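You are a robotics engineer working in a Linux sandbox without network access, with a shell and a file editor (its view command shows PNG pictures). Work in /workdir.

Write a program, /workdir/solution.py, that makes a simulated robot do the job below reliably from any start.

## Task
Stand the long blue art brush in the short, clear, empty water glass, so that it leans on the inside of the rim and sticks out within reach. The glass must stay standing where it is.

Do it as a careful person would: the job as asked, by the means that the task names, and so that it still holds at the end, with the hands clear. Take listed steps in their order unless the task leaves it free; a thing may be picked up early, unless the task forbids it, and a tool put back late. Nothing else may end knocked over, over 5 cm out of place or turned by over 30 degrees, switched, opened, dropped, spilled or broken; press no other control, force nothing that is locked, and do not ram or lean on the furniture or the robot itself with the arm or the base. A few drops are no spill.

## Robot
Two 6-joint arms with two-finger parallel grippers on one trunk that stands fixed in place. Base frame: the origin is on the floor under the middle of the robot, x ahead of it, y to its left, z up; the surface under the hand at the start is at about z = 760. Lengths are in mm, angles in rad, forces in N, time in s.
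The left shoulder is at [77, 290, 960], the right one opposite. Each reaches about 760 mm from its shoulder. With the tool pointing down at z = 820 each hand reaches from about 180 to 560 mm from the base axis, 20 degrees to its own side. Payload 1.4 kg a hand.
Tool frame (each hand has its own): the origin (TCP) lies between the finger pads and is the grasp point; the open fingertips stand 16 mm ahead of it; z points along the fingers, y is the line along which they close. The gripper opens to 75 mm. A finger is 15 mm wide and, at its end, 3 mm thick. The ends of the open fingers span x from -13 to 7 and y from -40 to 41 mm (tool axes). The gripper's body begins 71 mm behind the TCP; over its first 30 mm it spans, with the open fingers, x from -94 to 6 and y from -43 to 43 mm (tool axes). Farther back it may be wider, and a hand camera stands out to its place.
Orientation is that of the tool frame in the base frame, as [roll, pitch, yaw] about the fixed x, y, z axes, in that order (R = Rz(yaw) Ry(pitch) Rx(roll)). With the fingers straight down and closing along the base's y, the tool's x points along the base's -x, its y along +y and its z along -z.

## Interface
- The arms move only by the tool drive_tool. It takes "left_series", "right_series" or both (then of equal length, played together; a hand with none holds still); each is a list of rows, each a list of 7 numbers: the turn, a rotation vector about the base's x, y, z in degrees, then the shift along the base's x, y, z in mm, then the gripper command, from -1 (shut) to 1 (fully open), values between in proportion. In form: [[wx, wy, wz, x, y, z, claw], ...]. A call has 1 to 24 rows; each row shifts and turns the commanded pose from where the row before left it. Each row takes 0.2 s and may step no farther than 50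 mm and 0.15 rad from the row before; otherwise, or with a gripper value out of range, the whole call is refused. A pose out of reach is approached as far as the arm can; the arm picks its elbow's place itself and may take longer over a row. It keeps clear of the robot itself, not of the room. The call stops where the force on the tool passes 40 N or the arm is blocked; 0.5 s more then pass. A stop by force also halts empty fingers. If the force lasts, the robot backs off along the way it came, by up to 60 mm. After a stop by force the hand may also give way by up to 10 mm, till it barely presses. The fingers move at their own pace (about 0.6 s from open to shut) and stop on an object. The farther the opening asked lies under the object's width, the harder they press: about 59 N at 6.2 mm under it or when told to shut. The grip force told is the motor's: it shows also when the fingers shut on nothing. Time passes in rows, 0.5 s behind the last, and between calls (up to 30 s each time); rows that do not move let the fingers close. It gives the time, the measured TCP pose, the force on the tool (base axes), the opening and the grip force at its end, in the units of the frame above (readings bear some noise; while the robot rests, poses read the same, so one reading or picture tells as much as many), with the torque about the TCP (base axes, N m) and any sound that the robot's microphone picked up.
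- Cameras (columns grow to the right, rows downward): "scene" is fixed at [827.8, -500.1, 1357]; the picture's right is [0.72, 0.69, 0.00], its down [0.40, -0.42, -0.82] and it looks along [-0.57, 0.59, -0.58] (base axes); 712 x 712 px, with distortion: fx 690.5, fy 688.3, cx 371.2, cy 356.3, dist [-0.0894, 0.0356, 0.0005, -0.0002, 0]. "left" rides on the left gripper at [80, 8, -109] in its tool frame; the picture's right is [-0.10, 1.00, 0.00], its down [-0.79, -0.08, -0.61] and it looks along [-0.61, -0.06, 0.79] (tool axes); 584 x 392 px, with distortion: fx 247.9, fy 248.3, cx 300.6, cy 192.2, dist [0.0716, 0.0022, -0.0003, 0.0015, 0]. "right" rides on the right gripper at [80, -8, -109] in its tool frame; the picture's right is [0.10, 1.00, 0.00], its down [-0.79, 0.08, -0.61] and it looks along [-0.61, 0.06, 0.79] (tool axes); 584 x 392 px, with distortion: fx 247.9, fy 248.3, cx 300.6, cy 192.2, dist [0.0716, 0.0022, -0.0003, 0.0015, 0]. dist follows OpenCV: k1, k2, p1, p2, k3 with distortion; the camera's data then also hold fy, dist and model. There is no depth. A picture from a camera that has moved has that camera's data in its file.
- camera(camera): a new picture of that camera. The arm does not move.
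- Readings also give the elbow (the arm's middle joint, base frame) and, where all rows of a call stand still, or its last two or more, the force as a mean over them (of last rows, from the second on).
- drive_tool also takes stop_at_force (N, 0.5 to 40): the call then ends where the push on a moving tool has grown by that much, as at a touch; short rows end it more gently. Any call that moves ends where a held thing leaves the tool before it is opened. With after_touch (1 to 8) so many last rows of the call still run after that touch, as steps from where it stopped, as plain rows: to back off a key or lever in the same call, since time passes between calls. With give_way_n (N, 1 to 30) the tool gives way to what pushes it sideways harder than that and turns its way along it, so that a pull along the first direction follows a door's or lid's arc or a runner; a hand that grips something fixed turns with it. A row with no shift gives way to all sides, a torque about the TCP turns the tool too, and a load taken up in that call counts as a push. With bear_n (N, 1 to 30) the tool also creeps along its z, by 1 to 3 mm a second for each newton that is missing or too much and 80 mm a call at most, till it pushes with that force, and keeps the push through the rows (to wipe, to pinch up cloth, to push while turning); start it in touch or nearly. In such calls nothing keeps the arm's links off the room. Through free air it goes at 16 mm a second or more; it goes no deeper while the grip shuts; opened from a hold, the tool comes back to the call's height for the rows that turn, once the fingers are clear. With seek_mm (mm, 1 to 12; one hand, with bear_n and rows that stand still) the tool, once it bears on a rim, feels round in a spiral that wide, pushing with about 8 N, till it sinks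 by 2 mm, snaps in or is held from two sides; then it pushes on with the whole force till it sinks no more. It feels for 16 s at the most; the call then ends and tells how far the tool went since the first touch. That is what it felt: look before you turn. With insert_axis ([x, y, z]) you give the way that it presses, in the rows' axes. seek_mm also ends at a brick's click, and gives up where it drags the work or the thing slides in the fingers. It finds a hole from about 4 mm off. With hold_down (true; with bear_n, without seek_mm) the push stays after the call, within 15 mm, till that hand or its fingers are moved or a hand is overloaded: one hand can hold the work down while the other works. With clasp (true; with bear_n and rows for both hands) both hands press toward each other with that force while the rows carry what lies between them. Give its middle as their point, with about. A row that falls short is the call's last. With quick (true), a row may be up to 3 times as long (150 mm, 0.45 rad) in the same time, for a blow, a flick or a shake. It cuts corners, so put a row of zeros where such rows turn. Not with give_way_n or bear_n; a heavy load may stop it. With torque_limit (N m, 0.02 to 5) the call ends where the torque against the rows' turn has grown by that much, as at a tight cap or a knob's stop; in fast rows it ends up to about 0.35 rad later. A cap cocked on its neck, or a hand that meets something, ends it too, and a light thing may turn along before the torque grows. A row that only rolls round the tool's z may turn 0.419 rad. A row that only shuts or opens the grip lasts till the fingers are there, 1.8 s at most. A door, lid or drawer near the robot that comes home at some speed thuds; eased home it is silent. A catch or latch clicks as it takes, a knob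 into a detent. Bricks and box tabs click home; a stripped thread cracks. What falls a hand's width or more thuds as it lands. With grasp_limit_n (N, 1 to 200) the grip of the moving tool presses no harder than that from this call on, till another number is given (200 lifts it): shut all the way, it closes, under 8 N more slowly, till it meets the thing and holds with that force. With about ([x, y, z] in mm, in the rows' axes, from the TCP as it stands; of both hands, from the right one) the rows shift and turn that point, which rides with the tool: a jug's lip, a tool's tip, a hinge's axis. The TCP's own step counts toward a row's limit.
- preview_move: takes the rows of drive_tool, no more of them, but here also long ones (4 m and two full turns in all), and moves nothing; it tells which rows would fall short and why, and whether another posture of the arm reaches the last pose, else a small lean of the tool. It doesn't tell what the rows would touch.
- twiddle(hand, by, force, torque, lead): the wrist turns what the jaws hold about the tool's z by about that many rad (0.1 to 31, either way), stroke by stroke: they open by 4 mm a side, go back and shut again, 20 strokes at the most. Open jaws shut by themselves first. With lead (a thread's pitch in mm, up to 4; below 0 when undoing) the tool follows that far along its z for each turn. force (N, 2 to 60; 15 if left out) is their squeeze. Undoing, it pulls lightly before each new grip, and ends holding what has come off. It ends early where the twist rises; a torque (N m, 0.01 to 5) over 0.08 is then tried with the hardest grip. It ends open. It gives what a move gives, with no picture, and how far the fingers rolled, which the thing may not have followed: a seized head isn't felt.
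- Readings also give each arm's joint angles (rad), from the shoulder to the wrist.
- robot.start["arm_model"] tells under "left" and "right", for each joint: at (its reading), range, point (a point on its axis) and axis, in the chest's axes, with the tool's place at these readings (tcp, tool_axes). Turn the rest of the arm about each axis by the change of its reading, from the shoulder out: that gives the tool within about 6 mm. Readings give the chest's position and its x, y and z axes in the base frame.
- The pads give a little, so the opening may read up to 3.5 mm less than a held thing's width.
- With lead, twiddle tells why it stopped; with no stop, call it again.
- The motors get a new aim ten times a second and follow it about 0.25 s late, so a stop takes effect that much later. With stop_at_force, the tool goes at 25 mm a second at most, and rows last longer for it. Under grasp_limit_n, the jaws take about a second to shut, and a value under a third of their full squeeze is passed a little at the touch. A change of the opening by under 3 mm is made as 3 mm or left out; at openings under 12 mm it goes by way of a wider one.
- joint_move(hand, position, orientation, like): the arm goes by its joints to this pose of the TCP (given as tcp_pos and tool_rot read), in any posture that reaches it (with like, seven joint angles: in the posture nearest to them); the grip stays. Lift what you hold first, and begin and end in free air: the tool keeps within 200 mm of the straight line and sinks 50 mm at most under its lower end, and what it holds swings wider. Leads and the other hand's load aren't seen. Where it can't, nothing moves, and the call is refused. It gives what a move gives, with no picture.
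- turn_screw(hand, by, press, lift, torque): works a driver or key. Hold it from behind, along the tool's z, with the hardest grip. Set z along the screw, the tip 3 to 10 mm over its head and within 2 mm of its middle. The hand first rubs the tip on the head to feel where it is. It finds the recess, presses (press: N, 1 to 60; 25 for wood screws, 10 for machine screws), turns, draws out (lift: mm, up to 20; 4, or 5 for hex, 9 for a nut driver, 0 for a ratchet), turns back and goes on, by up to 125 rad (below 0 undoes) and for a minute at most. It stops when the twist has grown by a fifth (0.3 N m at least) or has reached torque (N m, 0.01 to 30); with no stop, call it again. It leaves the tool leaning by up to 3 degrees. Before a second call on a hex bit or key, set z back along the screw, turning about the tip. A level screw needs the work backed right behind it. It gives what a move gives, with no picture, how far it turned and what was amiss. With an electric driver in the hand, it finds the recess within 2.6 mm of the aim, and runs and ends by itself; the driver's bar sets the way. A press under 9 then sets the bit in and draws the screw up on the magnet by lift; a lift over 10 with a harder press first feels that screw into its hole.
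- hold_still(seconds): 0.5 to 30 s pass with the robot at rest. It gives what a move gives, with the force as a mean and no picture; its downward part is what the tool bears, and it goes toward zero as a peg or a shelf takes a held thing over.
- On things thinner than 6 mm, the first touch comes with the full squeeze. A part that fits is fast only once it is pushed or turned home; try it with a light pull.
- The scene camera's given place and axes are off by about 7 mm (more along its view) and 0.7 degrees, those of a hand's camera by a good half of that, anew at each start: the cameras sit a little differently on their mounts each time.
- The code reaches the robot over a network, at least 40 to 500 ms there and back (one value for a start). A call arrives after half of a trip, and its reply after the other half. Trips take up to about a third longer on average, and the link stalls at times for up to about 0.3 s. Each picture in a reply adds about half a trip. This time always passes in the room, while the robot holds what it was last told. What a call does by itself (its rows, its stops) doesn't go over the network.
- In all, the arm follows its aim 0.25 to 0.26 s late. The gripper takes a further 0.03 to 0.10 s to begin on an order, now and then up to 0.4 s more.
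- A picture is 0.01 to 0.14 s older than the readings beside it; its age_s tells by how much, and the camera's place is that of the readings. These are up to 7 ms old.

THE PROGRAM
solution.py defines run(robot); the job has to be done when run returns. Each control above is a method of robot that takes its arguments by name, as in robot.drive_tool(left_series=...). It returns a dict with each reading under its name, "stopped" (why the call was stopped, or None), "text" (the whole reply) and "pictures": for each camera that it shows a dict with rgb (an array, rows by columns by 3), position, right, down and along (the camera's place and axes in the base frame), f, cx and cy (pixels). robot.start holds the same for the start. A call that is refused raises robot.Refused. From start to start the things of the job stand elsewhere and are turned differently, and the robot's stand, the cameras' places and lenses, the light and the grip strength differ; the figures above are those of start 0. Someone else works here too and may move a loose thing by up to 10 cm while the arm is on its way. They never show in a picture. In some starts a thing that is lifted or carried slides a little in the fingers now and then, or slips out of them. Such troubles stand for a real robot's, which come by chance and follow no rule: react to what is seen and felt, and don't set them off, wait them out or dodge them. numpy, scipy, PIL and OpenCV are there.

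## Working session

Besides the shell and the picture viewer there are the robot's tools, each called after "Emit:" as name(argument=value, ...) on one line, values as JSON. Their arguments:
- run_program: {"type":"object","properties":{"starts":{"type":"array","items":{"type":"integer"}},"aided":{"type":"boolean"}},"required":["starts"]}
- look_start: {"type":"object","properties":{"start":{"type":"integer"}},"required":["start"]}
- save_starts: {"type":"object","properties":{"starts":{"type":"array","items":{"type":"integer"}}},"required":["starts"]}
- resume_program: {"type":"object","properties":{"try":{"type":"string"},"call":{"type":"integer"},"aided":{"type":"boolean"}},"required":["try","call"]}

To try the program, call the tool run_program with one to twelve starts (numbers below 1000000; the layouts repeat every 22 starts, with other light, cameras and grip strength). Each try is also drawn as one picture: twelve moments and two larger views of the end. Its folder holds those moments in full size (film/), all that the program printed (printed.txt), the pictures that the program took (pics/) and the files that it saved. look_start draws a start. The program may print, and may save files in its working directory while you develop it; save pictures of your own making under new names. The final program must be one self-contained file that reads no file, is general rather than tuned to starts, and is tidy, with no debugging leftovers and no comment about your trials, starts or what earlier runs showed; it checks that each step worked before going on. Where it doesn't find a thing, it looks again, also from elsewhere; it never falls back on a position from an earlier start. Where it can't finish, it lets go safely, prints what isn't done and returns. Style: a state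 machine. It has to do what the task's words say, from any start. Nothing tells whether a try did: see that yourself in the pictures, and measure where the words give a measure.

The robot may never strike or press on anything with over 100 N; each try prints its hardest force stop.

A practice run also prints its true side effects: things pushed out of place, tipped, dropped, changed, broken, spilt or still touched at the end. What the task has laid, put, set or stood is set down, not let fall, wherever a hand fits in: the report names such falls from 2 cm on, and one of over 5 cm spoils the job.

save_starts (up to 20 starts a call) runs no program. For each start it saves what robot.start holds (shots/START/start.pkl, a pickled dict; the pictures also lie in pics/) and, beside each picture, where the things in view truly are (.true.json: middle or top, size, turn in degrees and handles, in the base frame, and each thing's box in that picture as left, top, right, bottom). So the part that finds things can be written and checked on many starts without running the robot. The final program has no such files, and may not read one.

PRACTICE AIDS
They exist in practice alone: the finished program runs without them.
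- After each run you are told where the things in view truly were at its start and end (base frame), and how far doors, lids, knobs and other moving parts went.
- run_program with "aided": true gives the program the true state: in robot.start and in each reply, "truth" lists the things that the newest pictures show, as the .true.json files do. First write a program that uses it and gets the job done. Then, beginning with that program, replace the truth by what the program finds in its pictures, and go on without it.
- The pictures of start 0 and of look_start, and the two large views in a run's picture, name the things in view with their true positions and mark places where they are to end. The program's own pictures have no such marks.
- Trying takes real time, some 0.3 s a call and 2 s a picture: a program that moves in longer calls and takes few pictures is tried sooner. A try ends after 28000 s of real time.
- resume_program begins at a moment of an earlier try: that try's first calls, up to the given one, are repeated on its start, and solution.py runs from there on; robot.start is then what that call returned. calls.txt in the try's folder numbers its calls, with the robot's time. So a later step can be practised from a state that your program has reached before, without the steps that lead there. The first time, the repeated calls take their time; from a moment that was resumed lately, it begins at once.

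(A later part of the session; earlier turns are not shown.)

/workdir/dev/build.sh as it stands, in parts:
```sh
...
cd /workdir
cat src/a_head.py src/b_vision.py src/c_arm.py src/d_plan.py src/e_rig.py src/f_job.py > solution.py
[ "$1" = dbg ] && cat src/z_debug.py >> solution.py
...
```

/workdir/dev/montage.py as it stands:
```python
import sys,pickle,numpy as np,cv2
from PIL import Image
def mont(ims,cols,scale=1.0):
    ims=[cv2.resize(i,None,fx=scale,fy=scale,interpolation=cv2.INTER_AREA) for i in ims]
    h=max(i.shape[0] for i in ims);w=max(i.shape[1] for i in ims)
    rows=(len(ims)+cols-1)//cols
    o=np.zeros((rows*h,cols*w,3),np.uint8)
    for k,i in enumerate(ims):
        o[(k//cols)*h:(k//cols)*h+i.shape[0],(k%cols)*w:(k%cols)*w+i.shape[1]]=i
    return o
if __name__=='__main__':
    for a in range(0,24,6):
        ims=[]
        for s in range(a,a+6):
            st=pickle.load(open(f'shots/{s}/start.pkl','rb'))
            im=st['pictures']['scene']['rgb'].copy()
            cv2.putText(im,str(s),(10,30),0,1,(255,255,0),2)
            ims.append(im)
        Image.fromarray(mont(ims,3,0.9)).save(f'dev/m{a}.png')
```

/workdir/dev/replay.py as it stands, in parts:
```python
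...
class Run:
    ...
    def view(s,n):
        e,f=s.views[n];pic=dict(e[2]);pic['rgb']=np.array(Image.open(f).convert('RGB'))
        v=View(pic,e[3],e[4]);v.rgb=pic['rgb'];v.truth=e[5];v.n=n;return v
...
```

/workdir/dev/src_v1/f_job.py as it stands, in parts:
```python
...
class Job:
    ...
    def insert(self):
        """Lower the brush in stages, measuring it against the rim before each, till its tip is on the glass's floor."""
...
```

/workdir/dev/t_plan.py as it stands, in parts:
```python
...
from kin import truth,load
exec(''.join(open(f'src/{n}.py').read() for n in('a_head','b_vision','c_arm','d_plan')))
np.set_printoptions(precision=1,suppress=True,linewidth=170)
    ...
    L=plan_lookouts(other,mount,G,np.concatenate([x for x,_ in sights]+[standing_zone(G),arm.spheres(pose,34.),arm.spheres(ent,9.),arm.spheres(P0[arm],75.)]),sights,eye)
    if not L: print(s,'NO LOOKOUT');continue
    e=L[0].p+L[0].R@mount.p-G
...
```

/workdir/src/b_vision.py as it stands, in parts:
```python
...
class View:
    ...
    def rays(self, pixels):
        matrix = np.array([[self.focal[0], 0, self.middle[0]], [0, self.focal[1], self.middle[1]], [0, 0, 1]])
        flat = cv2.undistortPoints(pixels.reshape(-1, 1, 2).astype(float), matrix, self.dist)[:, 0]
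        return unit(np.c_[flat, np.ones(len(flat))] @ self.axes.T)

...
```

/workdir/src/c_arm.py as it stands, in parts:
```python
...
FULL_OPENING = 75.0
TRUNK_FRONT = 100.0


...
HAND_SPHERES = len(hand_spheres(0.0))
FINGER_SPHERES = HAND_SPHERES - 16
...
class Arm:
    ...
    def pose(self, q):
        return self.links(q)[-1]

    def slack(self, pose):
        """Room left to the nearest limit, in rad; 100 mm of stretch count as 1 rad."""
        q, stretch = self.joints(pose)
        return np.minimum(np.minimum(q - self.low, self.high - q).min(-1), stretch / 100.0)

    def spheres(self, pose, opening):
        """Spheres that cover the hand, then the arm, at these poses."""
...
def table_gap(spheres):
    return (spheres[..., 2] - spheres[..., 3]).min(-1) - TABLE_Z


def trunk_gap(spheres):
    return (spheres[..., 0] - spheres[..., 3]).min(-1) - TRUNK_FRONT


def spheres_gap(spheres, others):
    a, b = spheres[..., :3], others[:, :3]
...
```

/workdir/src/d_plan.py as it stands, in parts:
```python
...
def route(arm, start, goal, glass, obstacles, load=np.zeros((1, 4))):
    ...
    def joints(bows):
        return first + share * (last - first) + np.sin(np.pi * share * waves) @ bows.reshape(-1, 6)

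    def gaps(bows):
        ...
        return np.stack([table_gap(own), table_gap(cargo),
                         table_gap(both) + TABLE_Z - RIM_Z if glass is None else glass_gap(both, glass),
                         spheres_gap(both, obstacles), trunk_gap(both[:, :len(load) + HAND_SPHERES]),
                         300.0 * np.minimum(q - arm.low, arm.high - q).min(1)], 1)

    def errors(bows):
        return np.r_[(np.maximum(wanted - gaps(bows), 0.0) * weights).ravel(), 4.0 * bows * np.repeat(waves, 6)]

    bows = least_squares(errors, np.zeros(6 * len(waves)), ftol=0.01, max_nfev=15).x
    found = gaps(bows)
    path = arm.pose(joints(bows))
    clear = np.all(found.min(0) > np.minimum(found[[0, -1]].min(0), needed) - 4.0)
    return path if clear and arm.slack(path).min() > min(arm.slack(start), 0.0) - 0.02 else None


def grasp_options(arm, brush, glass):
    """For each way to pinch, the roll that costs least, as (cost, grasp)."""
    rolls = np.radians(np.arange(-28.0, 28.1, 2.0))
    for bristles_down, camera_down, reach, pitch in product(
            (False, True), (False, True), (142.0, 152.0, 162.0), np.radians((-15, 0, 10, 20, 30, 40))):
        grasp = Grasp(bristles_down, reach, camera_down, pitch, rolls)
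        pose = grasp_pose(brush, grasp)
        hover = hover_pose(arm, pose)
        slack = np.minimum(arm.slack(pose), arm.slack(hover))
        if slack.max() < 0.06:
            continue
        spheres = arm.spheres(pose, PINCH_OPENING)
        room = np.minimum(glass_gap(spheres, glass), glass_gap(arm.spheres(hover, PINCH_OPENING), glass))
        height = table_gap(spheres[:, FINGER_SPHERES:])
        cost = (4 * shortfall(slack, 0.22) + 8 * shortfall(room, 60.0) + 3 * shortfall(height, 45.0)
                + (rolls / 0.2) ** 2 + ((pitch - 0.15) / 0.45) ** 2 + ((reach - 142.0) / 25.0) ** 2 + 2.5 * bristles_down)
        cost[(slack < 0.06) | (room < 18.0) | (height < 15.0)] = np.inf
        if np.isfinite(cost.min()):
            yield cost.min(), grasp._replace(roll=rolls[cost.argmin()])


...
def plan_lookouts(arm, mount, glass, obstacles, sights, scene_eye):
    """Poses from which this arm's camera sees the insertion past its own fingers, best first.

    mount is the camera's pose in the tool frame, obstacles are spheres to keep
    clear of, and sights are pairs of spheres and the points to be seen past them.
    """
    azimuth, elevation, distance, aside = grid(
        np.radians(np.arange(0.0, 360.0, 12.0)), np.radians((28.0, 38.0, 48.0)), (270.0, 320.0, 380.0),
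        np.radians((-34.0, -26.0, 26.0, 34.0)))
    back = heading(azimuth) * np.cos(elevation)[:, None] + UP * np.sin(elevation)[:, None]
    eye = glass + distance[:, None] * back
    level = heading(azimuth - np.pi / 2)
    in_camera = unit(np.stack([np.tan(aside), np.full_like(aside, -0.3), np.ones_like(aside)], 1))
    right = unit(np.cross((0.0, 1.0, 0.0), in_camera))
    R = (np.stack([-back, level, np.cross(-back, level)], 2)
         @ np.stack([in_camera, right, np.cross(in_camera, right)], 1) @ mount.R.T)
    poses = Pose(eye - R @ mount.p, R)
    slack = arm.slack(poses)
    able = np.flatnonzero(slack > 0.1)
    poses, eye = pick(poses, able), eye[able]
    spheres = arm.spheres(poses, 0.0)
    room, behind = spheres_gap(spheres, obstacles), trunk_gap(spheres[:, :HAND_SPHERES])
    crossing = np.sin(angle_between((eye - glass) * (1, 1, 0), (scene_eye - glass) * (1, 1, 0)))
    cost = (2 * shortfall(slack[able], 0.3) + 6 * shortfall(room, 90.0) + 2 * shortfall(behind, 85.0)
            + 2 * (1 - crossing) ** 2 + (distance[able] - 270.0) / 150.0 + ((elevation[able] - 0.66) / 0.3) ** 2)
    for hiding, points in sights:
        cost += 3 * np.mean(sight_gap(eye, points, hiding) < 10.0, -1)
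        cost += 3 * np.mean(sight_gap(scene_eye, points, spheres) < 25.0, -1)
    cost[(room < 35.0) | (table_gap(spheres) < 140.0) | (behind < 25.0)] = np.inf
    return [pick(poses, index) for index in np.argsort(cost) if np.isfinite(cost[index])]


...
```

```bash
cd /workdir; cat > dev/t6.py <<'E'
import sys;sys.path.insert(0,'dev')
from replay import *
R=Run(4);v=R.view(122)
for name,px in dict(corner=(1458-926,1097-926),front=(1213-926,1380-926),pole=(1038-926,1275-926),base=(1313-926,1150-926),back=(1343-926,1068-926)).items():
    r=v.rays(np.array([px])/1.3)[0]
    print(name,[v.origin+r*(z-v.origin[2])/r[2] for z in (870,893,915)])
E
python3 dev/t6.py
```

```text
corner [array([178.8, 403.8, 870. ]), array([191.7, 376.9, 893. ]), array([204. , 351.1, 915. ])]
front [array([172.2, -12.8, 870. ]), array([185.4, -24.7, 893. ]), array([197.9, -36.1, 915. ])]
pole [array([-32.3,   5.4, 870. ]), array([-11.8,  -7.1, 893. ]), array([  7.8, -19.2, 915. ])]
base [array([ 93.1, 262. , 870. ]), array([109.1, 240.2, 893. ]), array([124.4, 219.3, 915. ])]
back [array([ 50.1, 388.2, 870. ]), array([ 67.6, 361.9, 893. ]), array([ 84.4, 336.7, 915. ])]
```

```bash
cd /workdir; python3 - <<'E'
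s=open('src/c_arm.py').read()
s=s.replace('TRUNK_FRONT = 100.0\n','POST_FRONT = 50.0\nPLATE_FRONT, PLATE_TOP = 195.0, 900.0\n')
s=s.replace('''def trunk_gap(spheres):
    return (spheres[..., 0] - spheres[..., 3]).min(-1) - TRUNK_FRONT
''','''def trunk_gap(spheres):
    """How far the spheres stay from the plate that bears the arms, and ahead of the post on it."""
    x, _, z, radius = np.moveaxis(spheres, -1, 0)
    return (np.minimum(np.maximum(x - PLATE_FRONT, z - PLATE_TOP), x - POST_FRONT) - radius).min(-1)
''')
open('src/c_arm.py','w').write(s)
s=open('src/d_plan.py').read()
s=s.replace("np.radians((28.0, 38.0, 48.0)), (270.0, 320.0, 380.0),","np.radians((28, 38, 48, 58)), (240.0, 280.0, 330.0, 390.0),")
s=s.replace("(distance[able] - 270.0) / 150.0","distance[able] / 150.0")
s=s.replace('''        height = table_gap(spheres[:, FINGER_SPHERES:])
''','''        height = np.minimum(table_gap(spheres[:, FINGER_SPHERES:]), trunk_gap(spheres[:, :HAND_SPHERES]))
''')
open('src/d_plan.py','w').write(s)
E
python3 dev/t_plan.py; python3 dev/t_plan.py 1
```

```text
0 l bristle B 162.0 p  20 r   0 sl 0.95 room 291 | ic 0.35 lean 19 y -19 sl 0.32 room 29 h  78 tilt 71 | look 139 az -120 d 330 routes 245 295 538 53 t 0.3 0.9
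1 l handle  B 152.0 p  30 r  12 sl 1.11 room  38 | ic 0.48 lean 13 y -13 sl 0.42 room 28 h  89 tilt 61 | look 172 az -108 d 330 routes 158 331 569 27 t 0.4 1.0
2 l handle  A 152.0 p   0 r  -4 sl 0.35 room  65 | ic 1.05 lean 14 y  13 sl 0.68 room 38 h  63 tilt 84 | look 67 az -132 d 330 routes 171 300 539 54 t 0.5 0.8
3 l handle  B 142.0 p  10 r  16 sl 0.14 room  19 | ic 5.30 lean  9 y  -7 sl 0.24 room 10 h  67 tilt 74 | look 13 az -84 d 390 routes 348 386 516 49 t 0.3 0.8
4 l handle  B 152.0 p  30 r   0 sl 0.44 room  87 | ic 2.86 lean 19 y -19 sl 0.06 room 28 h  81 tilt 62 | look 128 az -108 d 330 routes 301 329 578 54 t 0.4 0.9
5 l handle  A 152.0 p   0 r  -2 sl 0.36 room  59 | ic 0.74 lean 14 y  13 sl 0.53 room 38 h  63 tilt 84 | look 146 az -108 d 330 routes 135 543 None None t 0.5 1.1
6 NO LOOKOUT
7 l handle  A 152.0 p -15 r   0 sl 0.56 room  94 | ic 0.00 lean 13 y  13 sl 0.45 room 35 h  82 tilt 75 | look 165 az -108 d 330 routes 159 224 593 20 t 0.6 1.1
8 l bristle B 162.0 p  20 r   4 sl 0.83 room  50 | ic 0.36 lean 13 y -13 sl 0.33 room 30 h  85 tilt 71 | look 183 az -72 d 330 routes 307 292 458 54 t 0.4 0.9
9 l handle  A 152.0 p -15 r  16 sl 0.27 room 153 | ic 0.00 lean 13 y  13 sl 0.58 room 35 h  82 tilt 75 | look 149 az -84 d 330 routes 290 412 596 53 t 0.5 1.1
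10 r handle  B 152.0 p  30 r  10 sl 0.28 room  90 | ic 0.15 lean 13 y  13 sl 0.44 room 28 h  89 tilt 61 | look 48 az 132 d 330 routes 421 380 534 54 t 0.5 0.6
11 l handle  A 152.0 p  10 r   8 sl 0.15 room 127 | ic 2.20 lean 14 y  13 sl 0.29 room 39 h  42 tilt 94 | look 29 az -84 d 330 routes 264 535 572 54 t 0.4 0.7
12 l handle  B 152.0 p  20 r -12 sl 0.13 room 255 | ic 0.78 lean 13 y -13 sl 0.31 room 24 h  75 tilt 71 | look 206 az -108 d 330 routes 225 325 526 54 t 0.5 0.9
13 l handle  A 152.0 p -15 r   0 sl 0.26 room 149 | ic 0.00 lean 13 y  13 sl 0.41 room 35 h  82 tilt 75 | look 155 az -108 d 330 routes 106 342 615 54 t 0.5 1.0
14 l handle  B 162.0 p  20 r   0 sl 0.46 room 144 | ic 0.20 lean 13 y -13 sl 0.32 room 30 h  85 tilt 71 | look 183 az -132 d 330 routes 162 232 516 54 t 0.6 0.8
15 l bristle B 162.0 p  20 r   0 sl 1.14 room 109 | ic 0.20 lean 13 y -13 sl 0.32 room 30 h  85 tilt 71 | look 185 az -108 d 330 routes 175 225 515 54 t 0.5 0.8
16 l handle  A 152.0 p -15 r   0 sl 0.28 room 226 | ic 0.00 lean 13 y  13 sl 0.43 room 35 h  82 tilt 75 | look 170 az -60 d 330 routes 216 343 537 53 t 0.4 0.9
17 l handle  A 142.0 p   0 r   4 sl 0.11 room  58 | ic 1.12 lean 14 y  13 sl 0.37 room 28 h  53 tilt 84 | look 143 az -84 d 330 routes 189 273 570 54 t 0.3 0.8
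18 l bristle B 162.0 p  20 r   0 sl 0.89 room  68 | ic 0.20 lean 13 y -13 sl 0.31 room 30 h  85 tilt 71 | look 182 az -72 d 330 routes 194 237 458 53 t 0.4 0.9
19 l bristle A 152.0 p   0 r   0 sl 0.59 room  80 | ic 0.73 lean 14 y  13 sl 0.50 room 38 h  63 tilt 84 | look 128 az -84 d 330 routes 289 247 719 34 t 0.6 0.8
20 l bristle A 152.0 p -15 r   0 sl 0.25 room 138 | ic 0.00 lean 13 y  13 sl 0.51 room 35 h  82 tilt 75 | look 146 az -84 d 330 routes 224 360 583 54 t 0.6 0.7
21 l handle  B 162.0 p  20 r   0 sl 1.08 room 174 | ic 0.20 lean 13 y -13 sl 0.31 room 30 h  85 tilt 71 | look 182 az -72 d 330 routes 258 221 507 54 t 0.4 1.0
0 l handle  A 152.0 p  10 r   0 sl 0.32 room 241 | ic 1.82 lean 14 y -13 sl 0.35 room 39 h  42 tilt 94 | look 110 az -132 d 330 routes 238 297 596 54 t 0.4 0.7
1 r bristle A 152.0 p -15 r -12 sl 0.13 room  19 | ic 0.00 lean 13 y -13 sl 0.76 room 35 h  82 tilt 75 | look 97 az 84 d 330 routes 280 383 843 -30 t 0.4 0.9
2 l handle  A 152.0 p -15 r   0 sl 0.40 room  83 | ic 0.07 lean 13 y  13 sl 0.78 room 35 h  82 tilt 75 | look 70 az -132 d 330 routes 171 250 515 54 t 0.5 0.8
3 l handle  B 162.0 p  20 r  18 sl 0.56 room  21 | ic 0.26 lean 13 y  13 sl 0.23 room 30 h  85 tilt 71 | look 18 az -96 d 390 routes 361 392 506 43 t 0.3 0.8
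4 r handle  B 152.0 p  40 r  -4 sl 0.13 room  47 | ic 0.13 lean 13 y  13 sl 0.36 room 28 h 103 tilt 51 | look 2 az 96 d 390 routes 287 431 530 54 t 0.3 1.0
5 r handle  B 162.0 p  20 r   0 sl 0.31 room  49 | ic 0.03 lean 13 y  13 sl 0.31 room 30 h  85 tilt 71 | look 12 az 132 d 390 routes 444 399 478 54 t 0.6 0.7
6 l handle  A 152.0 p   0 r   2 sl 0.29 room 197 | ic 0.87 lean 13 y  13 sl 0.43 room 38 h  49 tilt 90 | look 141 az -108 d 330 routes 185 454 584 54 t 0.4 1.0
7 l handle  A 152.0 p -15 r   0 sl 0.56 room  65 | ic 0.13 lean 13 y  13 sl 0.37 room 35 h  82 tilt 75 | look 155 az -120 d 330 routes 85 224 716 -28 t 0.6 0.9
8 l bristle B 162.0 p  20 r   0 sl 0.69 room 108 | ic 0.36 lean 13 y -13 sl 0.33 room 30 h  85 tilt 71 | look 183 az -72 d 330 routes 307 278 454 54 t 0.4 0.9
9 l handle  B 162.0 p  30 r -12 sl 0.14 room 122 | ic 0.00 lean 13 y -13 sl 0.30 room 37 h  98 tilt 61 | look 158 az -84 d 330 routes 279 388 473 54 t 0.6 0.9
10 r handle  A 152.0 p -15 r -10 sl 0.23 room  75 | ic 0.00 lean 13 y  13 sl 0.39 room 35 h  82 tilt 75 | look 75 az 132 d 330 routes 421 401 492 53 t 0.5 0.7
11 r bristle B 152.0 p  30 r  -6 sl 0.30 room 110 | ic 0.15 lean 13 y  13 sl 0.38 room 28 h  89 tilt 61 | look 38 az 120 d 390 routes 354 380 498 54 t 0.4 0.5
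12 l handle  A 152.0 p  10 r  28 sl 0.16 room 271 | ic 1.92 lean 14 y -13 sl 0.32 room 39 h  42 tilt 94 | look 186 az -120 d 330 routes 207 416 638 54 t 0.5 0.8
13 l handle  A 152.0 p -15 r   0 sl 0.26 room 204 | ic 0.25 lean 13 y  13 sl 0.35 room 35 h  82 tilt 75 | look 126 az -108 d 330 routes 141 342 604 54 t 0.5 1.0
14 l handle  B 162.0 p  20 r  -2 sl 0.26 room 241 | ic 0.20 lean 13 y -13 sl 0.32 room 30 h  85 tilt 71 | look 183 az -132 d 330 routes 162 264 518 54 t 0.5 0.7
15 l bristle B 152.0 p  30 r   0 sl 1.21 room 142 | ic 0.33 lean 13 y -13 sl 0.28 room 28 h  89 tilt 61 | look 185 az -96 d 330 routes 182 236 467 53 t 0.4 0.8
16 l handle  B 162.0 p  20 r  -2 sl 0.38 room 126 | ic 0.36 lean 13 y -13 sl 0.33 room 30 h  85 tilt 71 | look 182 az -60 d 330 routes 216 328 476 54 t 0.3 0.8
17 l handle  A 142.0 p   0 r   4 sl 0.11 room 141 | ic 1.13 lean 14 y  13 sl 0.44 room 28 h  53 tilt 84 | look 152 az -60 d 330 routes 221 232 536 54 t 0.4 1.0
18 l bristle B 162.0 p  20 r   0 sl 0.31 room 108 | ic 0.20 lean 13 y -13 sl 0.31 room 30 h  85 tilt 71 | look 182 az -72 d 330 routes 194 288 484 53 t 0.3 0.8
19 l handle  A 142.0 p   0 r  -2 sl 0.38 room  37 | ic 1.12 lean 14 y  13 sl 0.41 room 28 h  53 tilt 84 | look 151 az -84 d 330 routes 248 278 525 43 t 0.4 0.7
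20 l bristle B 152.0 p  30 r   4 sl 0.39 room  54 | ic 0.48 lean 13 y -13 sl 0.36 room 28 h  89 tilt 61 | look 175 az -84 d 330 routes 224 374 454 53 t 0.4 0.7
21 l handle  B 162.0 p  20 r   0 sl 1.08 room 223 | ic 0.35 lean 13 y -13 sl 0.24 room 30 h  85 tilt 71 | look 149 az -72 d 330 routes 257 221 535 54 t 0.3 0.8
```

```bash
cd /workdir; python3 - <<'E'
s=open('src/d_plan.py').read()
s=s.replace("(240.0, 280.0, 330.0, 390.0),","(240.0, 280.0, 330.0, 390.0, 460.0),")
s=s.replace('''    bows = least_squares(errors, np.zeros(6 * len(waves)), ftol=0.01, max_nfev=15).x
    found = gaps(bows)
    path = arm.pose(joints(bows))
    clear = np.all(found.min(0) > np.minimum(found[[0, -1]].min(0), needed) - 4.0)
    return path if clear and arm.slack(path).min() > min(arm.slack(start), 0.0) - 0.02 else None
''','''    for shoulder_lift in (0.0, 0.3, 0.6):
        bows = np.zeros(6 * len(waves))
        bows[1] = -shoulder_lift
        bows += least_squares(lambda change: errors(bows + change), 0.0 * bows, ftol=0.005, max_nfev=20).x
        found = gaps(bows)
        if np.all(found.min(0) > np.minimum(found[[0, -1]].min(0), needed) - 4.0):
            return arm.pose(joints(bows))
    return None
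''')
open('src/d_plan.py','w').write(s)
s=open('dev/t_plan.py').read()
s=s.replace("print(s,'NO LOOKOUT')","print(s,'NO LOOKOUT',arm.side,g,fin.p,R[:,2],G,pose.p)")
open('dev/t_plan.py','w').write(s)
E
python3 dev/t_plan.py | sed -n 4,8p;  for k in 2 3 4 5; do python3 dev/t_plan.py $k | grep -E "NO|None|look [0-9] " & done; wait; nproc
```

```text
3 l handle  B 142.0 p  10 r  16 sl 0.14 room  19 | ic 5.30 lean  9 y  -7 sl 0.24 room 10 h  67 tilt 74 | look 29 az -84 d 390 routes 348 386 516 49 t 0.3 0.8
4 l handle  B 152.0 p  30 r   0 sl 0.44 room  87 | ic 2.86 lean 19 y -19 sl 0.06 room 28 h  81 tilt 62 | look 165 az -108 d 330 routes 301 329 578 54 t 0.4 1.1
5 l handle  A 152.0 p   0 r  -2 sl 0.36 room  59 | ic 0.74 lean 14 y  13 sl 0.53 room 38 h  63 tilt 84 | look 157 az -108 d 330 routes 135 543 608 54 t 0.6 2.3
6 r bristle B 162.0 p  20 r   0 sl 0.81 room 126 | ic 0.37 lean 13 y  13 sl 0.32 room 30 h  85 tilt 71 | look 19 az 120 d 460 routes 366 389 461 54 t 0.5 0.7
7 l handle  A 152.0 p -15 r   0 sl 0.56 room  94 | ic 0.00 lean 13 y  13 sl 0.45 room 35 h  82 tilt 75 | look 181 az -108 d 330 routes 159 224 593 20 t 0.6 1.4
1 NONE [447.2  16.5 870. ] [493.3  48.6 765. ] 127.0 16.30477784306735
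15 l handle  A 142.0 p  10 r   6 sl 0.06 room  63 | ic 3.07 lean 18 y  13 sl 0.26 room 29 h  43 tilt 88 | look 143 az -96 d 330 routes 198 310 None None t 0.9 5.5
2
```

```bash
cd /workdir; sed -i 's/(142.0, 152.0, 162.0), np.radians/(142.0, 152.0, 162.0, 182.0), np.radians/' src/d_plan.py; cat > /tmp/x.py <<'E'
import sys
s=open('/workdir/dev/t_plan.py').read()
s=s.replace("exec(''.join(open(f'src/{n}.py').read() for n in('a_head','b_vision','c_arm','d_plan')))","exec(''.join(open(f'src/{n}.py').read() for n in('a_head','b_vision','c_arm','d_plan')).replace('            return arm.pose(joints(bows))\\n','            return arm.pose(joints(bows))\\n        print(\"FAIL\",shoulder_lift,found.min(0),found.argmin(0),found[0],found[-1])\\n'))")
exec(s)
E
for k in 2 3; do python3 /tmp/x.py $k | grep -A1 -E "NO|None|FAIL" > /tmp/o$k & done; wait; for k in 4 5; do python3 /tmp/x.py $k | grep -A1 -E "NO|None|FAIL" > /tmp/o$k & done; wait; cat /tmp/o[2-5]
```

```text
FAIL 0.0 [ 58.2 -84.2  52.2  -5.6 156.8 113.9] [ 0  0 32 31 32  0] [ 58.2 -84.2  53.8 172.  202.2 113.9] [156.1 161.6  52.2  18.3 156.8 136.9]
FAIL 0.3 [ 58.2 -84.2  52.2  -5.2 156.8 113.9] [ 0  0 32 31 32  0] [ 58.2 -84.2  53.8 172.  202.2 113.9] [156.1 161.6  52.2  18.3 156.8 136.9]
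FAIL 0.6 [ 58.2 -84.2  52.2  -2.  156.8 113.9] [ 0  0 32 31 32  0] [ 58.2 -84.2  53.8 172.  202.2 113.9] [156.1 161.6  52.2  18.3 156.8 136.9]
15 l handle  A 142.0 p  10 r   6 sl 0.06 room  63 | ic 3.07 lean 18 y  13 sl 0.26 room 29 h  43 tilt 88 | look 143 az -96 d 330 routes 198 310 None None t 0.5 2.7
16 l handle  B 152.0 p  30 r  -6 sl 0.34 room 145 | ic 0.48 lean 13 y -13 sl 0.35 room 28 h  89 tilt 61 | look 200 az -60 d 330 routes 216 362 492 54 t 0.6 1.5
FAIL 0.0 [ 57.5 -93.5  52.5   3.6 162.3 126.8] [ 0  0 32 30 32  0] [ 57.5 -93.5  64.3 196.  199.9 126.8] [156.1 161.4  52.5  54.9 162.3 206.9]
11 l handle  A 152.0 p  10 r   8 sl 0.15 room  82 | ic 2.80 lean 18 y  13 sl 0.28 room 38 h  53 tilt 88 | look 141 az -72 d 330 routes 233 535 625 52 t 0.5 2.8
--
FAIL 0.0 [ 54.2 -78.1 -33.7  -5.3  -4.2  31. ] [ 0  0  0 32  9  6] [ 54.2 -78.1 -33.7 126.9 146.7  69. ] [156.  164.   54.   -5.3 132.  195. ]
17 l handle  A 142.0 p   0 r  18 sl 0.14 room  21 | ic 1.12 lean 14 y  13 sl 0.30 room 28 h  53 tilt 84 | look 147 az -96 d 330 routes 169 382 734 -33 t 0.5 2.1
FAIL 0.0 [ 59.1 -95.   28.5 219.3  10.4  42.5] [ 0  0  0 14  7  7] [ 59.1 -95.   28.5 384.5 147.2 116.9] [156.3 164.   54.  308.7 168.5 157. ]
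7 l handle  A 152.0 p -15 r   0 sl 0.56 room  58 | ic 0.00 lean 13 y  13 sl 0.51 room 35 h  82 tilt 75 | look 167 az -108 d 330 routes 164 224 633 28 t 0.9 1.2
```

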